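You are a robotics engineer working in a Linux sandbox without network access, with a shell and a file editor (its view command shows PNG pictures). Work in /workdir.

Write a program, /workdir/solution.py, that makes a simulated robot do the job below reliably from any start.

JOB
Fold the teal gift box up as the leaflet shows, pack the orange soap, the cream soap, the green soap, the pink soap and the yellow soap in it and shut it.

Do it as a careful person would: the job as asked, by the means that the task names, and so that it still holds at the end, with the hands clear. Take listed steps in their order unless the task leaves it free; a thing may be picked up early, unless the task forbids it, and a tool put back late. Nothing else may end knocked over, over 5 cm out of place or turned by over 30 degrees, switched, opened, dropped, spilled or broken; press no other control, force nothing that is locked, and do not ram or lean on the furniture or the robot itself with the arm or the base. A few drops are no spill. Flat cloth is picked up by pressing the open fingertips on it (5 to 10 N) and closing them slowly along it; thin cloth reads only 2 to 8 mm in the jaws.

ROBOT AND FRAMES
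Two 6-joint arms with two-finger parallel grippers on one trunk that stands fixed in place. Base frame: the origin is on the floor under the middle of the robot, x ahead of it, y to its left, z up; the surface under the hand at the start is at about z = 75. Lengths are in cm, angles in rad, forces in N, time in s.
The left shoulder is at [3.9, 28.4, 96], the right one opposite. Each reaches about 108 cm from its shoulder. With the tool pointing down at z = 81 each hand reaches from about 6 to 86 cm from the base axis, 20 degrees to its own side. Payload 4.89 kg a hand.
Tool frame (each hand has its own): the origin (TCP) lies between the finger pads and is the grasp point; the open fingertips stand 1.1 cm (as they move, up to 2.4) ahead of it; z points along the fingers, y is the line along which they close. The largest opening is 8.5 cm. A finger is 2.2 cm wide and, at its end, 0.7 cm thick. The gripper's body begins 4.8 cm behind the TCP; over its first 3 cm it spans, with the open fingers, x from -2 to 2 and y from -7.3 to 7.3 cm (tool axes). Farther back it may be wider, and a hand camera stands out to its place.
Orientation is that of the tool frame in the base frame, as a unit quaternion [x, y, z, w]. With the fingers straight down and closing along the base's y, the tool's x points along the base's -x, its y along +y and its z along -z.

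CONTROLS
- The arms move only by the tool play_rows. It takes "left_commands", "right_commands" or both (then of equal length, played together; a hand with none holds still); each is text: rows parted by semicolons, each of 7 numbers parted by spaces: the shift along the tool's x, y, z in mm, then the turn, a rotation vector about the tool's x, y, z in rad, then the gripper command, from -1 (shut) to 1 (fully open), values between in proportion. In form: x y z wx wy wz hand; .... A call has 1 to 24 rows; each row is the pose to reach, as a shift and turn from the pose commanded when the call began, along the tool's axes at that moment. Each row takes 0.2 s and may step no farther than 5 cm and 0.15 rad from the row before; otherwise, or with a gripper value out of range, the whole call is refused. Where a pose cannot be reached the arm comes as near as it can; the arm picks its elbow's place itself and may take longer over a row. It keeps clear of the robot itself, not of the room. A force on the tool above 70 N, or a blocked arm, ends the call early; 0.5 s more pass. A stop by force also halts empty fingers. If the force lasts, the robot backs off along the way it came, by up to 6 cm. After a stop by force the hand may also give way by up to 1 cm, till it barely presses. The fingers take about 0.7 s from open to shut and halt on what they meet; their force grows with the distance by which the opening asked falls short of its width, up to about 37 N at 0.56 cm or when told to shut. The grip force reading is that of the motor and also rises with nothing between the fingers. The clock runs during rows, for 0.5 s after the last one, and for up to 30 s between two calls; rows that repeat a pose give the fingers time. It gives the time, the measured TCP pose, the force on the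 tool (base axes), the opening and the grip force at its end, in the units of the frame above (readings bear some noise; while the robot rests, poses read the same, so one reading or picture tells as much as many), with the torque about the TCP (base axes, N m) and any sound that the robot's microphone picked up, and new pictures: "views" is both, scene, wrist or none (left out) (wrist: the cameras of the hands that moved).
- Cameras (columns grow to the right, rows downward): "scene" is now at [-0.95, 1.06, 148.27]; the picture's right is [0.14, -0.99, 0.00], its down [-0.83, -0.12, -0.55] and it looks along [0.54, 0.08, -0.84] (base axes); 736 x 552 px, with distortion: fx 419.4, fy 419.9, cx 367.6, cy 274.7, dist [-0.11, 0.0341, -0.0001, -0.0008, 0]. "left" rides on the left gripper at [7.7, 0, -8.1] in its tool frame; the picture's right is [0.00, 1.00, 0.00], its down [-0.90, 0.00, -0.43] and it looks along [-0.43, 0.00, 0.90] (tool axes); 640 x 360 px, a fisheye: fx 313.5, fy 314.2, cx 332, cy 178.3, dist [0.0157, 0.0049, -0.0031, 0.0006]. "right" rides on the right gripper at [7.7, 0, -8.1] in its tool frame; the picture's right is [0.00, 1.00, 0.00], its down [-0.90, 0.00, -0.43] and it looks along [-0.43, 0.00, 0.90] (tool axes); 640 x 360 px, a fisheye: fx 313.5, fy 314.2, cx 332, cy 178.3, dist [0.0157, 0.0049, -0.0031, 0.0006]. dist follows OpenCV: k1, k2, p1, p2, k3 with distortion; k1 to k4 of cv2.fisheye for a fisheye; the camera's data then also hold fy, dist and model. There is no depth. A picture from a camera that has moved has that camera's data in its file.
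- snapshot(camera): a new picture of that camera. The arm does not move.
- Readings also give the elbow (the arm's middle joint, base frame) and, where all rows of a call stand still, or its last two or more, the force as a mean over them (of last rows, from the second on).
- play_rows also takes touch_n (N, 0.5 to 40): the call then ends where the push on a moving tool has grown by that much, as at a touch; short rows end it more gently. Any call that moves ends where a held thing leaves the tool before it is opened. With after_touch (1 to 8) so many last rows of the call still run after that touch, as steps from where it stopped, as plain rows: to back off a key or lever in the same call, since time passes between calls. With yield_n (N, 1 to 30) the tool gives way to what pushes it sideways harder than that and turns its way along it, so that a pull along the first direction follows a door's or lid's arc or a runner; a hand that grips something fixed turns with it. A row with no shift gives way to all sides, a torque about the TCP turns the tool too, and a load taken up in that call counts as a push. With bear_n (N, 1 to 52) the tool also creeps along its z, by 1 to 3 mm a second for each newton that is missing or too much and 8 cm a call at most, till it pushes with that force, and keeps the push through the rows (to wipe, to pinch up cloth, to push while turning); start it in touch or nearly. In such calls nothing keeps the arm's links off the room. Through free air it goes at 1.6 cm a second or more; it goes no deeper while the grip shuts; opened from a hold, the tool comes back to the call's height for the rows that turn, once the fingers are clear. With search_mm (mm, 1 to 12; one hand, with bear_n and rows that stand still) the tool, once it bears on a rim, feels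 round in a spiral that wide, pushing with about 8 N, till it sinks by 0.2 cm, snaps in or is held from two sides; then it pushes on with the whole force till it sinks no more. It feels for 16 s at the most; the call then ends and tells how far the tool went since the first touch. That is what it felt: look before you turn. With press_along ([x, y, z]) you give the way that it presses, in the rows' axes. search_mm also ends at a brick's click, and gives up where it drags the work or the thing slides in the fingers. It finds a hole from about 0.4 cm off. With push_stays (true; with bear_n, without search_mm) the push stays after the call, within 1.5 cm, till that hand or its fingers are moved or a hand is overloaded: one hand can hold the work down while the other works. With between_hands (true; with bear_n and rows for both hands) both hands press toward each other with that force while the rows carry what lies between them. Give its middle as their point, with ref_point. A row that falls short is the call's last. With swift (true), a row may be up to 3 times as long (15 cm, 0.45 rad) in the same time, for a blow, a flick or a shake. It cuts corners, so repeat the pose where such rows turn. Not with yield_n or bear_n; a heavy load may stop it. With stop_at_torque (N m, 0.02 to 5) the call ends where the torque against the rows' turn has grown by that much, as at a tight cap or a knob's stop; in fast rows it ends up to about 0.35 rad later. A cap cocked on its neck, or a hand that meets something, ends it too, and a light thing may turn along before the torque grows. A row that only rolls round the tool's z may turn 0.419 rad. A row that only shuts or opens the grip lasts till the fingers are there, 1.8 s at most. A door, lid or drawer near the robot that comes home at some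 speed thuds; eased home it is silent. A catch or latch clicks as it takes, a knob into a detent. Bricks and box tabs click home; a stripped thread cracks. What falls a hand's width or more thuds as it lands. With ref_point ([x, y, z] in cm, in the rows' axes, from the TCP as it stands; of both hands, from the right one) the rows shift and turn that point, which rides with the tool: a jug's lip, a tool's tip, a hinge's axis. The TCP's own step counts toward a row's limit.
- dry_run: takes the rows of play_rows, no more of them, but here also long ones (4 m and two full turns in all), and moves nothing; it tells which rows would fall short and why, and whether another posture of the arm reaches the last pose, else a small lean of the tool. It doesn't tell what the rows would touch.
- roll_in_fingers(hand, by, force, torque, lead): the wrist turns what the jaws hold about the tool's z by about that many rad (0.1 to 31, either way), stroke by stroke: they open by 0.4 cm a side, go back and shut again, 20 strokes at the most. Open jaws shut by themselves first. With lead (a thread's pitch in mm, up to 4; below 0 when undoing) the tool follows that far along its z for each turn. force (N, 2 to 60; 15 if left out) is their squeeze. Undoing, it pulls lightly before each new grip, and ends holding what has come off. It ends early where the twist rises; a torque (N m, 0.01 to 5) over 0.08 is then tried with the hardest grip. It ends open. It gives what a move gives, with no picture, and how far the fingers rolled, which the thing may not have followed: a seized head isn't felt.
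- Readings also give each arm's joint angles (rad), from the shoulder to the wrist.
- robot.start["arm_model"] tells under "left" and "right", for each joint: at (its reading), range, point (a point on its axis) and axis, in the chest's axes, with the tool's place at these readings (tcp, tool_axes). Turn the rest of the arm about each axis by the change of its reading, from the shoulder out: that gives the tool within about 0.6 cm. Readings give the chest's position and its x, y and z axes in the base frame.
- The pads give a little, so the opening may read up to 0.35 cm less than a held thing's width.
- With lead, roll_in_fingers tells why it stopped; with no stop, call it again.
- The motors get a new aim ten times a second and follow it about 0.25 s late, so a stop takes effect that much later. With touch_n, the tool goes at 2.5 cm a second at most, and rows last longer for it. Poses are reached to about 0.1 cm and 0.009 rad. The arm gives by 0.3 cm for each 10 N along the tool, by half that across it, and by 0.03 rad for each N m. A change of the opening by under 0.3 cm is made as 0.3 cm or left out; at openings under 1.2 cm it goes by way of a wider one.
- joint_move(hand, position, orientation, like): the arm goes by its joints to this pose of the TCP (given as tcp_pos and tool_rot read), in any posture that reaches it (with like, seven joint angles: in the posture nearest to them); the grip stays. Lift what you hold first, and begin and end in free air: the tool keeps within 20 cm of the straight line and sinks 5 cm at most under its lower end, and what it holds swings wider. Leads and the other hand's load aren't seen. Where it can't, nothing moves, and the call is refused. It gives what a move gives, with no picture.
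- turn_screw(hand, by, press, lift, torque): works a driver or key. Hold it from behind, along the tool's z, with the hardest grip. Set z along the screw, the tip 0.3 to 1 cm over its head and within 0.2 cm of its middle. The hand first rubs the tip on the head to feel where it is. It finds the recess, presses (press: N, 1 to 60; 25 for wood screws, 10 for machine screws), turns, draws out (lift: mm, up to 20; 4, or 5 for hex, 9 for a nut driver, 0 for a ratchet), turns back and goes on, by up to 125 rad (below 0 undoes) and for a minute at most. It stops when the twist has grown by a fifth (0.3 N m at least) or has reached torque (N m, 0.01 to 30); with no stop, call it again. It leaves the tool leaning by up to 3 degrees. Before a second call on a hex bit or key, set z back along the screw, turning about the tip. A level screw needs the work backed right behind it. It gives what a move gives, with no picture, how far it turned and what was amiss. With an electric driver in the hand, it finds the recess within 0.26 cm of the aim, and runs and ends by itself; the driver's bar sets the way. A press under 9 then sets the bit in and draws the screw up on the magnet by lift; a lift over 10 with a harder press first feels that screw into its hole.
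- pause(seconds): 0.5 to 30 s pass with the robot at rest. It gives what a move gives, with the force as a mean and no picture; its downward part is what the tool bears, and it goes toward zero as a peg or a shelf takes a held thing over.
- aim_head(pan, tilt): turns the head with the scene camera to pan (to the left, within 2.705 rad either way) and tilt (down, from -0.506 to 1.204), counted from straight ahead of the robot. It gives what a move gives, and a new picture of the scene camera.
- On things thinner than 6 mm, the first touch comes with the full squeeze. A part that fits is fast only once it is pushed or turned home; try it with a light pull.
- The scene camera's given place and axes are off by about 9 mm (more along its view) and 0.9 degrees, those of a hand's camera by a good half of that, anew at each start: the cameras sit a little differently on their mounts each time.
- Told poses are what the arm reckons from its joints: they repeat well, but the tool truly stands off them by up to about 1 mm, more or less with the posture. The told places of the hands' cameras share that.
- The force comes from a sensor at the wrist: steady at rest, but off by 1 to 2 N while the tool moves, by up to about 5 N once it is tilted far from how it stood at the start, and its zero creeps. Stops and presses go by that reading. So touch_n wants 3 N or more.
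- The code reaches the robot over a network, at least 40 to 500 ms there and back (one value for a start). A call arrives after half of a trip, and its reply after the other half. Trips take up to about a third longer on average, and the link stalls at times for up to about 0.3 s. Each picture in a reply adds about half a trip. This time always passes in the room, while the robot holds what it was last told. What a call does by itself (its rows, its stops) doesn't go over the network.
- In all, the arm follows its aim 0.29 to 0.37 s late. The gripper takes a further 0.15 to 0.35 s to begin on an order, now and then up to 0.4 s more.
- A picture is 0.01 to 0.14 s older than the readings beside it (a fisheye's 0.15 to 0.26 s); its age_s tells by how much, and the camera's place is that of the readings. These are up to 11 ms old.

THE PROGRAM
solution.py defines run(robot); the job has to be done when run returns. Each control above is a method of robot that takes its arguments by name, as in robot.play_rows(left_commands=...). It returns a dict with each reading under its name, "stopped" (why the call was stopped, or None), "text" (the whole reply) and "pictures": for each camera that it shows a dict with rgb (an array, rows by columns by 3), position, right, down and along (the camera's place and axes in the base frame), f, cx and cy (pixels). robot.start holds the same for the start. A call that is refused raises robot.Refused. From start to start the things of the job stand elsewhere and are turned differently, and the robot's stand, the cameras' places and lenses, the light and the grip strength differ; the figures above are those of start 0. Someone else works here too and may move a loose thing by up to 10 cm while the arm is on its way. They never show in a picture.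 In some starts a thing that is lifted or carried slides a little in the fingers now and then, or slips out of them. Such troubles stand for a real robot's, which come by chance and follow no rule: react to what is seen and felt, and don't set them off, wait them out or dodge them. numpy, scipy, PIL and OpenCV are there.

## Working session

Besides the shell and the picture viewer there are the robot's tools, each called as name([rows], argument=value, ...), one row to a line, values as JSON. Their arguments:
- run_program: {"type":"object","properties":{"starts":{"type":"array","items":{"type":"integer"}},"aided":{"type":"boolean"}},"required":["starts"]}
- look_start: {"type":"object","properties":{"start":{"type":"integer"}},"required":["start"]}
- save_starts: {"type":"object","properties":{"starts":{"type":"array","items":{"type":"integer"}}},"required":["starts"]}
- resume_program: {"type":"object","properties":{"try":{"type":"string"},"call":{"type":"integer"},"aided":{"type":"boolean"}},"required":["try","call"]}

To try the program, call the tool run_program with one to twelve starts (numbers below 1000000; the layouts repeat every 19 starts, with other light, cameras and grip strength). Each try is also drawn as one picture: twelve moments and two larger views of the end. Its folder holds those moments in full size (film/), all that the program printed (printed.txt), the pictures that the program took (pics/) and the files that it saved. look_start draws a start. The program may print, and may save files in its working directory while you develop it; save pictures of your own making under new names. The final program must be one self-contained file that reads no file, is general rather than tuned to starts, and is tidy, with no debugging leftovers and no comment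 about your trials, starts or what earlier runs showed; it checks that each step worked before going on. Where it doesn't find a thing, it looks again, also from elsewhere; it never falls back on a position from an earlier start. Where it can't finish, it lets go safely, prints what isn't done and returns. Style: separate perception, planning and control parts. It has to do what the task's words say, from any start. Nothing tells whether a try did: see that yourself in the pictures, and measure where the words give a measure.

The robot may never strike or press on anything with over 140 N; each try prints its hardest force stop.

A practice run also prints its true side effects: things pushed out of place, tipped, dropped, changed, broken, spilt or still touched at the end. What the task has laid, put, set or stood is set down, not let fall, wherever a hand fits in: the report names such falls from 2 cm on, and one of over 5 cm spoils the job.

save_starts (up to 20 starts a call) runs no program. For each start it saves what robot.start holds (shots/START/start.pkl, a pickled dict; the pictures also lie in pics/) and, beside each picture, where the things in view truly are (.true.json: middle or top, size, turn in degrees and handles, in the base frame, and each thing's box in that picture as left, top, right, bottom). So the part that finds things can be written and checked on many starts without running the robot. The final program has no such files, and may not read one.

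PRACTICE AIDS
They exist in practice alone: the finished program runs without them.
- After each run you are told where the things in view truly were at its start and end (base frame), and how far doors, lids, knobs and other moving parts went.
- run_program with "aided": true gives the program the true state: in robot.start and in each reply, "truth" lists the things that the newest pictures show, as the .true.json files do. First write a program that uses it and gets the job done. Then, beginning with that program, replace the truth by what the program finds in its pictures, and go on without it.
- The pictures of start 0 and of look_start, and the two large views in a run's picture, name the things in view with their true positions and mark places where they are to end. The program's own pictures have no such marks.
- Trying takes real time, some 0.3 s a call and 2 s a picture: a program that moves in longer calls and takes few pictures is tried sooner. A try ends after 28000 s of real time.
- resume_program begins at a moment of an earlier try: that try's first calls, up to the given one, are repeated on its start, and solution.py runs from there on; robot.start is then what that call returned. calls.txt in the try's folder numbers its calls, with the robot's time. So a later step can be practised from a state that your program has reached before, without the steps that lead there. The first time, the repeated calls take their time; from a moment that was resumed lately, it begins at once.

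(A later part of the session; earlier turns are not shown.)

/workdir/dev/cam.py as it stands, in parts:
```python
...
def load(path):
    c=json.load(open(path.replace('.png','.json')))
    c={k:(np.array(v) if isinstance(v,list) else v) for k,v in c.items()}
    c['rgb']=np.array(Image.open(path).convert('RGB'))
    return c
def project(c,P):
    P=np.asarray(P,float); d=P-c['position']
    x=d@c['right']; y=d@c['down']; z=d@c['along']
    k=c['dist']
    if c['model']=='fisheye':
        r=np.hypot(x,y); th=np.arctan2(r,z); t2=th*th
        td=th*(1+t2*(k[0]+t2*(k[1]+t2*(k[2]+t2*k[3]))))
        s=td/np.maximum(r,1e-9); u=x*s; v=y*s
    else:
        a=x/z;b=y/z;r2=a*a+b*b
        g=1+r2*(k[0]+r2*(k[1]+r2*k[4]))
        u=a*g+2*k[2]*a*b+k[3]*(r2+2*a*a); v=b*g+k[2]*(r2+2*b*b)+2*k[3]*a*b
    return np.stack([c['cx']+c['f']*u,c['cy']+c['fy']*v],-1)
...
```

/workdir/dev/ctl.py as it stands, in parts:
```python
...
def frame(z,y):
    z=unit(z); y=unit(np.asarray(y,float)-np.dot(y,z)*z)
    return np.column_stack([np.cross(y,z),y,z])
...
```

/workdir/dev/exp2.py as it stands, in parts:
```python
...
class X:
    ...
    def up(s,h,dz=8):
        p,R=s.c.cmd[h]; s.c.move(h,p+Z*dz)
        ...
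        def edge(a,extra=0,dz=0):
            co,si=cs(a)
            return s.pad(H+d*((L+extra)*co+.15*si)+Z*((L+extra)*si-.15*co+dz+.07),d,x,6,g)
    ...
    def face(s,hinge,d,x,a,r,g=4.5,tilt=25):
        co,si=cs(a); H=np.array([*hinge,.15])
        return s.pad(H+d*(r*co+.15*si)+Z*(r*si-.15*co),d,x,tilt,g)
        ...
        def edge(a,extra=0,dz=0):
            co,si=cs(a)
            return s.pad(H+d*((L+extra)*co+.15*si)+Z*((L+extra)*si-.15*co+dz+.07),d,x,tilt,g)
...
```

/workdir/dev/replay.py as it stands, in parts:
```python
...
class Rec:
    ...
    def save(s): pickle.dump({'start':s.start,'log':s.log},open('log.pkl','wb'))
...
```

View /tmp/a.png

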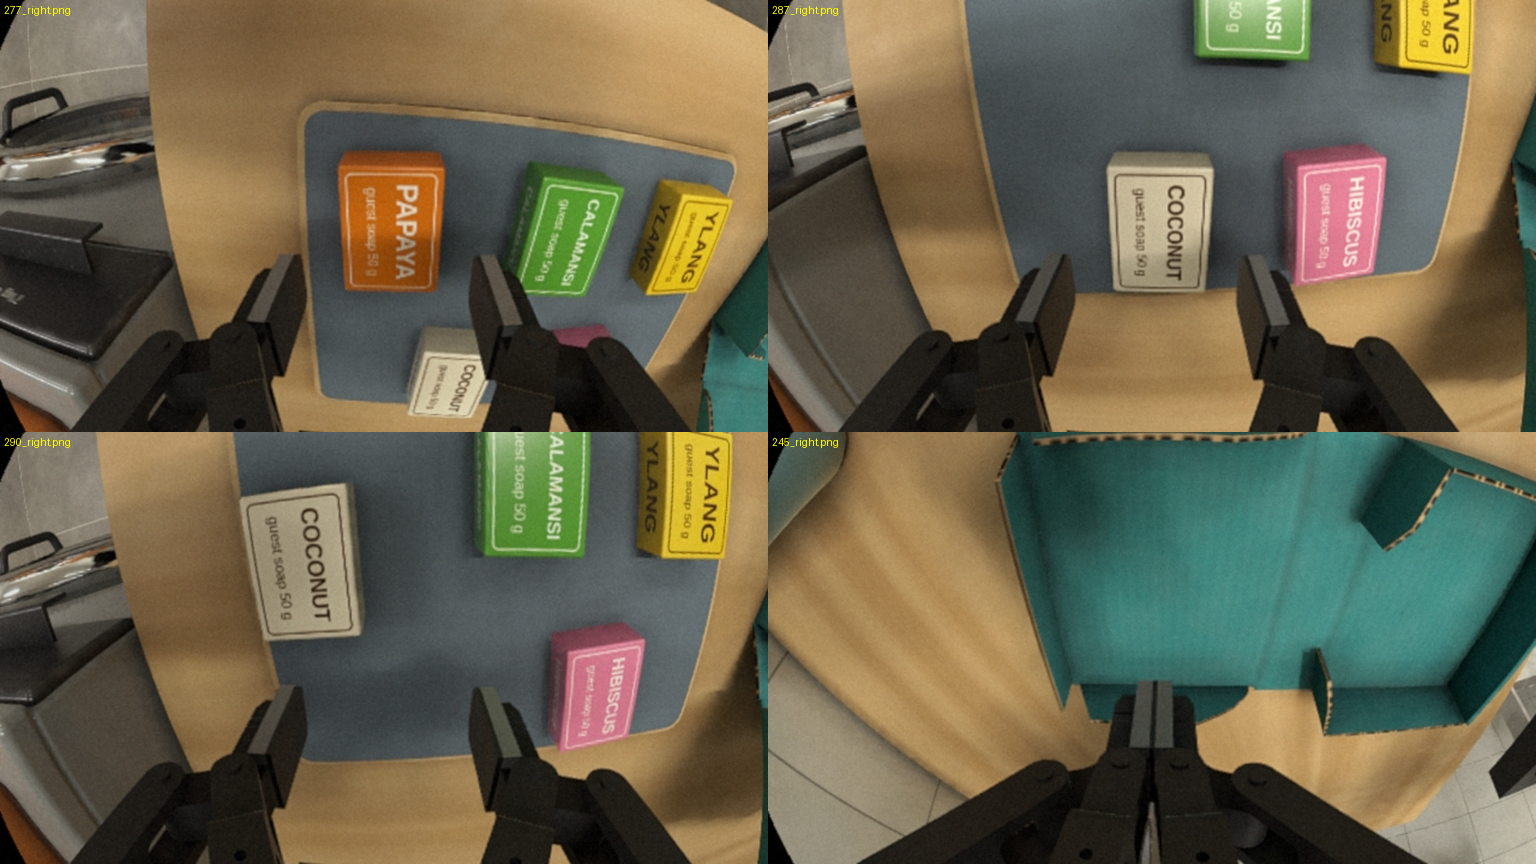

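```bash
mkdir -p /workdir/src; cd /workdir/src; cat > a_model.py <<'E'
"""Fold the teal gift box, pack the five soaps in it and shut it.

The file has five parts: the model (frames and the card's cutting pattern), perception, planning,
control, and the job that strings them together.  Lengths are in cm, forces in N, angles in degrees.
The box frame has its origin on the table under the middle of the box's floor, with U along the
front wall, V toward the lid and Z up.
"""
import math
from collections import namedtuple

import cv2
import numpy as np
from scipy import ndimage, sparse
from scipy.sparse.csgraph import dijkstra
from scipy.spatial.transform import Rotation

# ======================================================================================================
# Model
# ======================================================================================================

U, V, Z = np.eye(3)
HANDS = {-1: 'left', 1: 'right'}
TABLE_HEIGHT = 75.0
CARD = 0.3
HALF = CARD / 2
SOAP = np.array([6.0, 4.2, 2.2])
BOARD_HEIGHT = 0.7

Pose = namedtuple('Pose', 'p R gap')
Panel = namedtuple('Panel', 'parent hinge out outline')


class Failure(Exception):
    """A step did not work."""


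def cos(deg):
    return math.cos(math.radians(deg))


def sin(deg):
    return math.sin(math.radians(deg))


def unit(v):
    v = np.asarray(v, float)
    return v / np.maximum(np.linalg.norm(v, axis=-1, keepdims=True), 1e-9)


def turn(axis, deg):
    return Rotation.from_rotvec(np.asarray(axis, float) * math.radians(deg)).as_matrix()


def wrap(deg, period=360):
    return (deg + period / 2) % period - period / 2


class Place:
    """A frame that lies flat, at x, y, z in the base frame and turned by yaw."""

    def __init__(self, x, y, yaw, z):
        self.x, self.y, self.yaw, self.z = x, y, yaw, z
        self.origin = np.array([x, y, z], float)
        self.R = turn(Z, yaw)

    def points(self, local):
        return np.asarray(local, float) @ self.R.T + self.origin

    def local(self, points):
        return (np.asarray(points, float) - self.origin) @ self.R

    def pose(self, pose):
        return Pose(self.points(pose.p), self.R @ pose.R, pose.gap)

    def apart(self, other, arm=15.0):
        """How far the two frames are apart, counting a turn at the end of the given arm."""
        return math.hypot(self.x - other.x, self.y - other.y) + arm * abs(math.radians(wrap(self.yaw - other.yaw)))


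def cutting_pattern():
    """The panels of the flat blank, parents first, with convex outlines."""
    def band(v0, v1, u0, u1=None):
        u1 = u0 if u1 is None else u1
        return [(-u0, v0), (u0, v0), (u1, v1), (-u1, v1)]

    panels = {
        'floor': Panel(None, (0, 0), V, band(-8.15, 8.15, 10.65)),
        'front wall': Panel('floor', (0, -8.15), -V, band(-8.15, -12.95, 10.75)),
        'wall top': Panel('front wall', (0, -12.95), -V, band(-12.95, -13.6, 10.3)),
        'inner wall': Panel('wall top', (0, -13.6), -V, band(-13.6, -18.15, 10.3, 10.0)),
        'back wall': Panel('floor', (0, 8.15), V, band(8.15, 13.0, 10.55)),
        'lid': Panel('back wall', (0, 13.0), V, band(13.0, 28.3, 10.2)),
        'flap': Panel('lid', (0, 28.3), V, band(28.3, 32.2, 9.2, 8.7)),
    }
    side = [(10.65, -7.85), (15.45, -7.85), (15.45, 7.85), (10.65, 7.85)]
    ear = [(10.9, 7.85), (15.15, 7.85), (15.15, 11.8), (14.15, 13.6), (10.9, 13.6)]
    wing = [(10.2, 13.7), (12.1, 14.7), (13.5, 16.4), (14.05, 18.3), (14.05, 26.3), (12.9, 28.0), (10.2, 28.0)]
    for s, name in HANDS.items():
        panels[name + ' side'] = Panel('floor', (s * 10.65, 0), s * U, [(s * u, v) for u, v in side])
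        panels[name + ' wing'] = Panel('lid', (s * 10.2, 22.3), s * U, [(s * u, v) for u, v in wing])
        for t, end in ((-1, ' front ear'), (1, ' back ear')):
            panels[name + end] = Panel(name + ' side', (s * 13, t * 7.85), t * V, [(s * u, t * v) for u, v in ear])
    for name, panel in panels.items():
        outline = np.array([(u, v, HALF) for u, v in panel.outline])
        if np.cross(outline[1] - outline[0], outline[2] - outline[1])[2] < 0:
            outline = outline[::-1]
        panels[name] = panel._replace(hinge=np.array([*panel.hinge, HALF]), outline=outline)
    return panels


PANELS = cutting_pattern()
FLAT = {name: 0.0 for name in PANELS}


def panel_frames(angles):
    """For each panel the rotation and shift that take it from the flat blank to where it stands."""
    frames = {None: (np.eye(3), np.zeros(3))}
    for name, panel in PANELS.items():
        R, t = frames[panel.parent]
        fold = turn(np.cross(panel.out, Z), angles[name])
        frames[name] = (R @ fold, t + R @ (panel.hinge - fold @ panel.hinge))
    del frames[None]
    return frames


class Rim:
    """Points along the edges of all panels, with the direction of each edge."""

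    def __init__(self, spacing):
        points, along, owner = [], [], []
        for index, panel in enumerate(PANELS.values()):
            for a, b in zip(panel.outline, np.roll(panel.outline, -1, axis=0)):
                count = round(np.linalg.norm(b - a) / spacing)
                points += [a + (b - a) * (k + 0.5) / count for k in range(count)]
                along += [unit(b - a)] * count
                owner += [index] * count
        self.points, self.along, self.owner = np.array(points), np.array(along), np.array(owner)
        beyond = self.points + 0.05 * np.cross(self.along, Z)
        self.cut = ~np.any([inside(panel.outline, beyond) for panel in PANELS.values()], axis=0)

    def folded(self, angles):
        """The points, their edges' directions and their panels' normals in the box frame."""
        frames = list(panel_frames(angles).values())
        R = np.array([R for R, _ in frames])[self.owner]
        t = np.array([t for _, t in frames])[self.owner]
        return np.einsum('nij,nj->ni', R, self.points) + t, np.einsum('nij,nj->ni', R, self.along), R[:, :, 2]


def inside(outline, points, margin=0.0):
    """Which points lie within a convex, counter-clockwise outline (in its plane)."""
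    inward = unit(np.cross(Z, np.roll(outline, -1, axis=0) - outline))
    return np.all(points @ inward.T - np.sum(outline * inward, axis=1) > margin, axis=1)


FINE_RIM, COARSE_RIM = Rim(0.6), Rim(2.5)
E
cat > b_perception.py <<'E'


# ======================================================================================================
# Perception
# ======================================================================================================

Sighting = namedtuple('Sighting', 'place angles doubt support')


def sample(image, pixels, outside=0.0):
    shape = pixels.shape[:-1]
    values = ndimage.map_coordinates(image, [pixels[..., 1].ravel(), pixels[..., 0].ravel()], order=1, cval=outside)
    return values.reshape(shape)


def morph(mask, operation, size):
    kernel = cv2.getStructuringElement(cv2.MORPH_ELLIPSE, (size, size))
    return cv2.morphologyEx(mask.astype(np.uint8), operation, kernel) > 0


class View:
    """One picture with its camera.  `mount` is the camera's error: a shift and a turn in its own axes."""

    def __init__(self, camera, picture, mount):
        self.camera, self.data, self.mount = camera, picture, mount
        self.told_origin = np.asarray(picture['position'], float)
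        self.told_axes = np.column_stack([picture[key] for key in ('right', 'down', 'along')])
        self.rgb = cv2.GaussianBlur(np.asarray(picture['rgb'], np.float32), (0, 0), 0.7) + 4
        red, green, blue = np.moveaxis(self.rgb, -1, 0)
        self.red, self.blue, self.light = np.log(red / green), np.log(blue / green), self.rgb.mean(axis=-1)
        self.warmth = red - green
        self.teal = (self.red < -0.36) & (self.blue > -0.3) & (self.blue < 0.12)
        self.wood = (self.red > 0.08) & (self.red < 0.42) & (self.blue < -0.22) & (self.blue > -0.8)
        grey = (self.red > -0.36) & (self.red - self.blue < 0.33)
        self.foreign = morph(morph(grey, cv2.MORPH_OPEN, 5), cv2.MORPH_DILATE, 5).astype(np.float32)
        self.card = self.teal.astype(np.float32) - morph(self.wood, cv2.MORPH_OPEN, 3)

    @property
    def origin(self):
        return self.told_origin + self.told_axes @ self.mount[:3]

    @property
    def axes(self):
        return self.told_axes @ Rotation.from_rotvec(self.mount[3:]).as_matrix()

    def project(self, points):
        x, y, z = np.moveaxis((points - self.origin) @ self.axes, -1, 0)
        k = self.data['dist']
        if self.data['model'] == 'fisheye':
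            r = np.hypot(x, y) + 1e-9
            angle = np.arctan2(r, z)
            a2 = np.minimum(angle, 1.5) ** 2
            scale = angle * (1 + a2 * (k[0] + a2 * (k[1] + a2 * (k[2] + a2 * k[3])))) / r
            u, v = x * scale, y * scale
        else:
            x, y = x / np.maximum(z, 1e-3), y / np.maximum(z, 1e-3)
            r2 = np.minimum(x * x + y * y, 2.0)
            scale = 1 + r2 * (k[0] + r2 * (k[1] + r2 * k[4]))
            u = x * scale + 2 * k[2] * x * y + k[3] * (r2 + 2 * x * x)
            v = y * scale + 2 * k[3] * x * y + k[2] * (r2 + 2 * y * y)
        return np.stack([self.data['cx'] + self.data['f'] * u, self.data['cy'] + self.data['fy'] * v], axis=-1)

    def shows(self, pixels, border=4):
        height, width = self.light.shape
        x, y = pixels[..., 0], pixels[..., 1]
        return (x > border) & (x < width - 1 - border) & (y > border) & (y < height - 1 - border)


class Grid:
    """Square cells over the table's plane; the first index runs along x, the second along y."""
    CELL = 0.5
    XS, YS = np.arange(5, 110, CELL), np.arange(-75, 85, CELL)

    @classmethod
    def points(cls, z):
        x, y = np.meshgrid(cls.XS, cls.YS, indexing='ij')
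        return np.stack([x, y, np.full_like(x, z)], axis=-1)

    @classmethod
    def read(cls, image, x, y):
        i = np.clip(np.rint((x - cls.XS[0]) / cls.CELL).astype(int), 0, len(cls.XS) - 1)
        j = np.clip(np.rint((y - cls.YS[0]) / cls.CELL).astype(int), 0, len(cls.YS) - 1)
        return image[i, j]


# ---- the box ------------------------------------------------------------------------------------------

def first_hit(eye, targets, angles):
    """How far along the way from the eye to each target (1 = at it) a panel is first met."""
    nearest = np.full(len(targets), np.inf)
    for panel, (R, t) in zip(PANELS.values(), panel_frames(angles).values()):
        start, way = (eye - t) @ R, (targets - eye) @ R
        share = (HALF - start[2]) / np.where(abs(way[:, 2]) < 1e-9, 1e-9, way[:, 2])
        hit = (share > 0) & inside(panel.outline, start + way * share[:, None], 0.02)
        nearest = np.where(hit, np.minimum(nearest, share), nearest)
    return nearest


class Edges:
    """The edges of the box that a view should show as the border of a teal face."""

    def __init__(self, view, place, angles, panels=None):
        self.view = view
        eye = place.local(view.origin)
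        points, along, normal = FINE_RIM.folded(angles)
        sight = unit(eye - points)
        facing = np.sum(normal * sight, axis=1)
        side = np.sign(facing)[:, None]
        points = points + side * HALF * normal
        outward = unit(np.cross(along, sight)) * side
        distance = np.linalg.norm(eye - points, axis=1)
        pixels = view.project(place.points(points))
        keep = (abs(facing) > 0.12) & view.shows(pixels) & (sample(view.foreign, pixels, 1.0) < 0.5)
        if panels is not None:
            keep &= np.isin(FINE_RIM.owner, [list(PANELS).index(name) for name in panels])
        keep &= first_hit(eye, points, angles) > 1 - 0.1 / distance
        keep &= FINE_RIM.cut | np.isinf(first_hit(eye, points + 0.35 * outward, angles))
        self.index, self.offset = np.flatnonzero(keep), side[keep] * HALF
        self.pixels = pixels[keep]
        tangent = unit(view.project(place.points(points + 0.05 * along))[keep] - self.pixels)
        across = view.project(place.points(points + 0.05 * outward))[keep] - self.pixels
        self.normal = np.stack([-tangent[:, 1], tangent[:, 0]], axis=1)
        self.normal *= np.sign(np.sum(self.normal * across, axis=1))[:, None]
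        self.scale = np.linalg.norm(across, axis=1) / 0.05

    def profile(self, image, steps, outside=0.0):
        return sample(image, self.pixels[:, None] + steps[None, :, None] * self.normal[:, None], outside)

    def strength(self, reach):
        """For steps across each edge, how clearly teal gives way to a warm colour there."""
        limit = np.maximum(reach * self.scale, 2.0)
        steps = np.arange(-math.ceil(limit.max(initial=2.0)), math.ceil(limit.max(initial=2.0)) + 0.1, 0.5)
        rise = self.profile(self.view.warmth, steps + 1) - self.profile(self.view.warmth, steps - 1)
        rise /= self.profile(self.view.light, steps - 1.5, 255.0) + 10
        valid = (self.profile(self.view.red, steps - 2) < -0.33) & (self.profile(self.view.blue, steps - 2) > -0.3)
        valid &= (self.profile(self.view.foreign, steps, 1.0) < 0.5) & (abs(steps) <= limit[:, None])
        return steps, rise, valid, limit

    def search(self, reach):
        """Find the edges within reach; keep those that were found.  Gives the share found."""
        steps, rise, valid, limit = self.strength(reach)
        peak = valid & (rise > 0.2) & (rise >= np.roll(rise, 1, axis=1)) & (rise > np.roll(rise, -1, axis=1))
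        peak[:, [0, -1]] = False
        merit = peak * np.minimum(rise, 0.5) * (1 - 0.6 * abs(steps) / limit[:, None])
        found = np.flatnonzero(merit.max(axis=1, initial=0) > 0)
        best = merit[found].argmax(axis=1)
        before, at, after = (rise[found, best + k] for k in (-1, 0, 1))
        shift = steps[best] + 0.25 * (before - after) / (before - 2 * at + after)
        self.expected = len(self.index)
        self.index, self.offset, self.normal, self.scale = (
            a[found] for a in (self.index, self.offset, self.normal, self.scale))
        self.pixels = self.pixels[found] + shift[:, None] * self.normal

    def misfit(self, place, folded):
        points = folded[0][self.index] + self.offset * folded[2][self.index]
        miss = np.sum((self.view.project(place.points(points)) - self.pixels) * self.normal, axis=1)
        return miss / np.hypot(0.4, 0.05 * self.scale)

    def evidence(self, reach):
        """Positive for edges that are where they should be, negative where the card is missing."""
        _, rise, valid, _ = self.strength(reach)
        seen = np.clip((rise * valid).max(axis=1, initial=0) / 0.4, 0, 1)
        within = sample(self.view.card, self.pixels - self.normal * (0.35 * self.scale[:, None] + 1))
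        return np.sum(seen ** 2 - 0.2 + np.minimum(within, 0))


def hanging_from(name):
    """A panel and all panels that it carries."""
    family = [name]
    for other, panel in PANELS.items():
        if panel.parent in family:
            family.append(other)
    return family


def scan_angle(views, place, angles, name, low, high):
    """The angle of one crease, between low and high, that the pictures bear out best."""
    family = hanging_from(name)
    reach = np.max([np.ptp(np.vstack([PANELS[n].outline for n in family]) @ PANELS[name].out), 4.0])
    options = np.arange(low, high + 0.1, math.degrees(0.3 / reach))
    scores = [sum(Edges(view, place, {**angles, name: a}, family).evidence(0.2) for view in views) for a in options]
    return float(options[np.argmax(scores)])


def fit_box(views, place, angles, reaches=(1.0, 0.5, 0.25), calibrate=(), slack=4.0):
    """Fit the box's place and the angles of its folded creases to the edges in the views.

    The mounts of the cameras named in `calibrate` are fitted too, and are changed in place.
    """
    names = [name for name in PANELS if angles[name]]
    mounts = [next(view.mount for view in views if view.camera == camera) for camera in calibrate]
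    state = np.concatenate([[place.x, place.y, place.yaw], [angles[name] for name in names], *mounts])
    prior = np.concatenate([state[:3 + len(names)], np.zeros(6 * len(mounts))])
    spread = np.concatenate([[1.0, 1.0, 3.0], [slack] * len(names), *[[0.5] * 3 + [0.009] * 3 for _ in mounts]])

    def unpack(state):
        for k, mount in enumerate(mounts):
            mount[:] = state[3 + len(names) + 6 * k:][:6]
        return Place(*state[:3], place.z), {**angles, **dict(zip(names, state[3:]))}

    def misfit(state, edges):
        where, folds = unpack(state)
        folded = FINE_RIM.folded(folds)
        return np.concatenate([e.misfit(where, folded) for e in edges])

    for reach in reaches:
        edges = [Edges(view, *unpack(state)) for view in views]
        for e in edges:
            e.search(reach)
        for _ in range(3):
            miss = misfit(state, edges)
            slopes = np.column_stack([(misfit(state + step, edges) - miss) / 0.01 for step in np.diag(spread * 0.01)])
            weight = 0.2 / (1 + (miss / (6 * reach)) ** 2) ** 2
            normal = slopes.T @ (slopes * weight[:, None]) + np.eye(len(state))
            state = state - spread * np.linalg.solve(normal, slopes.T @ (miss * weight) + (state - prior) / spread)
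    good = np.sum(abs(misfit(state, edges)) < 2.5)
    doubt = dict(zip(['x', 'y', 'yaw', *names], spread * np.sqrt(np.diag(np.linalg.inv(normal)))))
    return Sighting(*unpack(state), doubt, good / max(sum(e.expected for e in edges), 60))


def search_box(view, z, angles):
    """Where the box, folded by the given angles, covers the most teal in the view; None if it is not there."""
    cells = Grid.points(z)
    labels, count = ndimage.label(morph(sample(view.card, view.project(cells)) > 0.5, cv2.MORPH_CLOSE, 5))
    points, along, normal = COARSE_RIM.folded(angles)
    points = points + 0.7 * np.cross(normal, along)
    shifts = np.array([(x, y, 0) for x in range(-8, 9) for y in range(-8, 9)], float)
    best, best_score = None, 0.4
    for label in np.flatnonzero(np.bincount(labels.ravel())[1:] * Grid.CELL ** 2 > 150) + 1:
        middle = cells[labels == label].mean(axis=0)
        for yaw in range(-180, 180, 4):
            turned = points @ turn(Z, yaw).T
            lifted = (middle - view.origin) * turned[:, 2].mean() / (z - view.origin[2])
            origins = middle - (turned.mean(axis=0) - lifted) * (1, 1, 0) + shifts
            card = sample(view.card, view.project(origins[:, None] + turned))
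            scores = np.mean(card + np.minimum(card, 0), axis=1)
            if scores.max() > best_score:
                best_score, best = scores.max(), Place(*origins[scores.argmax(), :2], yaw, z)
    return best
E
cd /workdir; cat > dev/build.py <<'E'
import glob,sys
def source(): return ''.join(open(f).read() for f in sorted(glob.glob('/workdir/src/[a-z]_*.py')))
open('/workdir/dev/sol.py','w').write(source())
if 'final' in sys.argv: open('/workdir/solution.py','w').write(source())
E
cat > dev/vis.py <<'E'
import sys; sys.path.insert(0,'/workdir/dev')
from sol import *
import pickle, json, time, glob
from PIL import Image
NAMES={'lid flap':'flap','left lid wing':'left wing','right lid wing':'right wing'}
def truth_box(things,place=None,angles=None):
    angles=dict(angles or FLAT)
    for t in things:
        n=t['name']
        if n=='teal gift box': place=Place(t['centre'][0],t['centre'][1],t['yaw'],75.)
        elif n.startswith('teal') and 'now' in t: angles[NAMES.get(n[14:],n[14:])]=t['now']
    return place,angles
def overlay(view,place,angles,s=2,reach=.3):
    im=cv2.resize(np.asarray(view.data['rgb']),None,fx=s,fy=s,interpolation=cv2.INTER_CUBIC)
    e=Edges(view,place,angles)
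    for p in e.pixels: cv2.circle(im,tuple(np.rint((p+.5)*s-.5).astype(int)),1,(255,0,0),-1)
    e.search(reach)
    for p in e.pixels: cv2.circle(im,tuple(np.rint((p+.5)*s-.5).astype(int)),1,(255,255,255),-1)
    return im
def sheet(ims,cols,path='/tmp/a.png'):
    h=max(i.shape[0] for i in ims); w=max(i.shape[1] for i in ims); rows=-(-len(ims)//cols)
    o=np.zeros((rows*h,cols*w,3),np.uint8)
    for k,i in enumerate(ims): o[k//cols*h:k//cols*h+i.shape[0],k%cols*w:k%cols*w+i.shape[1]]=i
    Image.fromarray(o).save(path)
def shot(s):
    st=pickle.load(open(f'/workdir/shots/{s}/start.pkl','rb')); T=[]
    for cam in('scene','left','right'): T+=json.load(open(f'/workdir/shots/{s}/pics/000_{cam}.true.json'))['things']
    return st,T
E
cat > dev/t1.py <<'E'
from vis import *
for s in range(19):
    st,T=shot(s); tp,_=truth_box(T); v=View('scene',st['pictures']['scene'],np.zeros(6)); t=time.time()
    p=search_box(v,75.,FLAT); t1=time.time()
    f=fit_box([v],p,FLAT,(2,1,.5,.3),calibrate=['scene']); p=f.place
    print(s,'%.2f %.2f %.2f'%(p.x-tp.x,p.y-tp.y,wrap(p.yaw-tp.yaw)),'sup %.2f'%f.support,v.mount.round(3),'t %.1f %.1f'%(t1-t,time.time()-t1))
E
python3 dev/build.py; cd dev; python3 t1.py
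```

```text
0 0.43 -0.64 0.20 sup 0.73 [-0.055  0.07   0.376  0.003  0.006 -0.005] t 0.7 0.1
1 -0.72 0.54 0.45 sup 0.74 [-0.027 -0.075 -0.703  0.007 -0.001 -0.002] t 0.5 0.1
2 -1.50 0.78 0.43 sup 0.70 [ 0.001 -0.038  0.723 -0.009 -0.003  0.005] t 0.5 0.1
3 1.47 1.04 -0.07 sup 0.74 [ 0.042 -0.62  -0.892 -0.012 -0.003  0.001] t 0.8 0.2
4 0.39 -0.86 -0.77 sup 0.75 [ 0.237 -0.583 -1.239 -0.004 -0.006  0.006] t 0.8 0.2
5 -1.41 -1.13 0.39 sup 0.73 [ 0.089 -0.042  0.063 -0.003 -0.002  0.004] t 0.6 0.2
6 -0.18 -1.06 -0.44 sup 0.77 [-0.035 -0.06   0.187 -0.007 -0.004  0.001] t 0.6 0.1
7 0.10 1.01 0.18 sup 0.76 [-0.151 -0.571 -0.437 -0.015  0.005 -0.005] t 0.8 0.2
8 -0.56 1.22 1.21 sup 0.66 [ 0.243 -0.204 -2.141  0.007 -0.02   0.008] t 0.9 0.2
9 -1.16 0.26 1.07 sup 0.79 [ 0.021 -0.193 -0.384 -0.004 -0.001  0.002] t 0.9 0.2
10 -0.56 0.31 -0.23 sup 0.73 [ 0.183 -0.274 -0.869  0.002 -0.008  0.009] t 0.5 0.1
11 0.56 -1.24 -0.88 sup 0.75 [ 0.175 -0.12  -0.668  0.002 -0.004  0.004] t 0.6 0.2
12 -1.96 -1.38 -0.90 sup 0.72 [-0.063  0.029 -0.489  0.007 -0.002  0.   ] t 0.8 0.2
13 -0.00 -0.00 -0.23 sup 0.74 [ 0.014 -0.08  -0.099 -0.005  0.003 -0.001] t 0.8 0.2
14 1.20 -0.29 -0.98 sup 0.78 [-0.092 -0.222  0.206 -0.016 -0.001  0.001] t 0.7 0.1
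15 -0.97 0.82 -0.28 sup 0.77 [-0.086 -0.035 -0.132 -0.     0.008 -0.008] t 0.5 0.1
16 -0.10 0.09 -0.05 sup 0.74 [ 0.09  -0.367 -0.296 -0.012 -0.005  0.006] t 0.5 0.1
17 -0.45 -0.69 0.35 sup 0.76 [ 0.198 -0.201 -1.331  0.015 -0.006  0.004] t 0.5 0.1
18 -0.95 -0.58 -0.27 sup 0.75 [ 0.078  0.069 -0.105  0.001 -0.004  0.003] t 0.5 0.1
```

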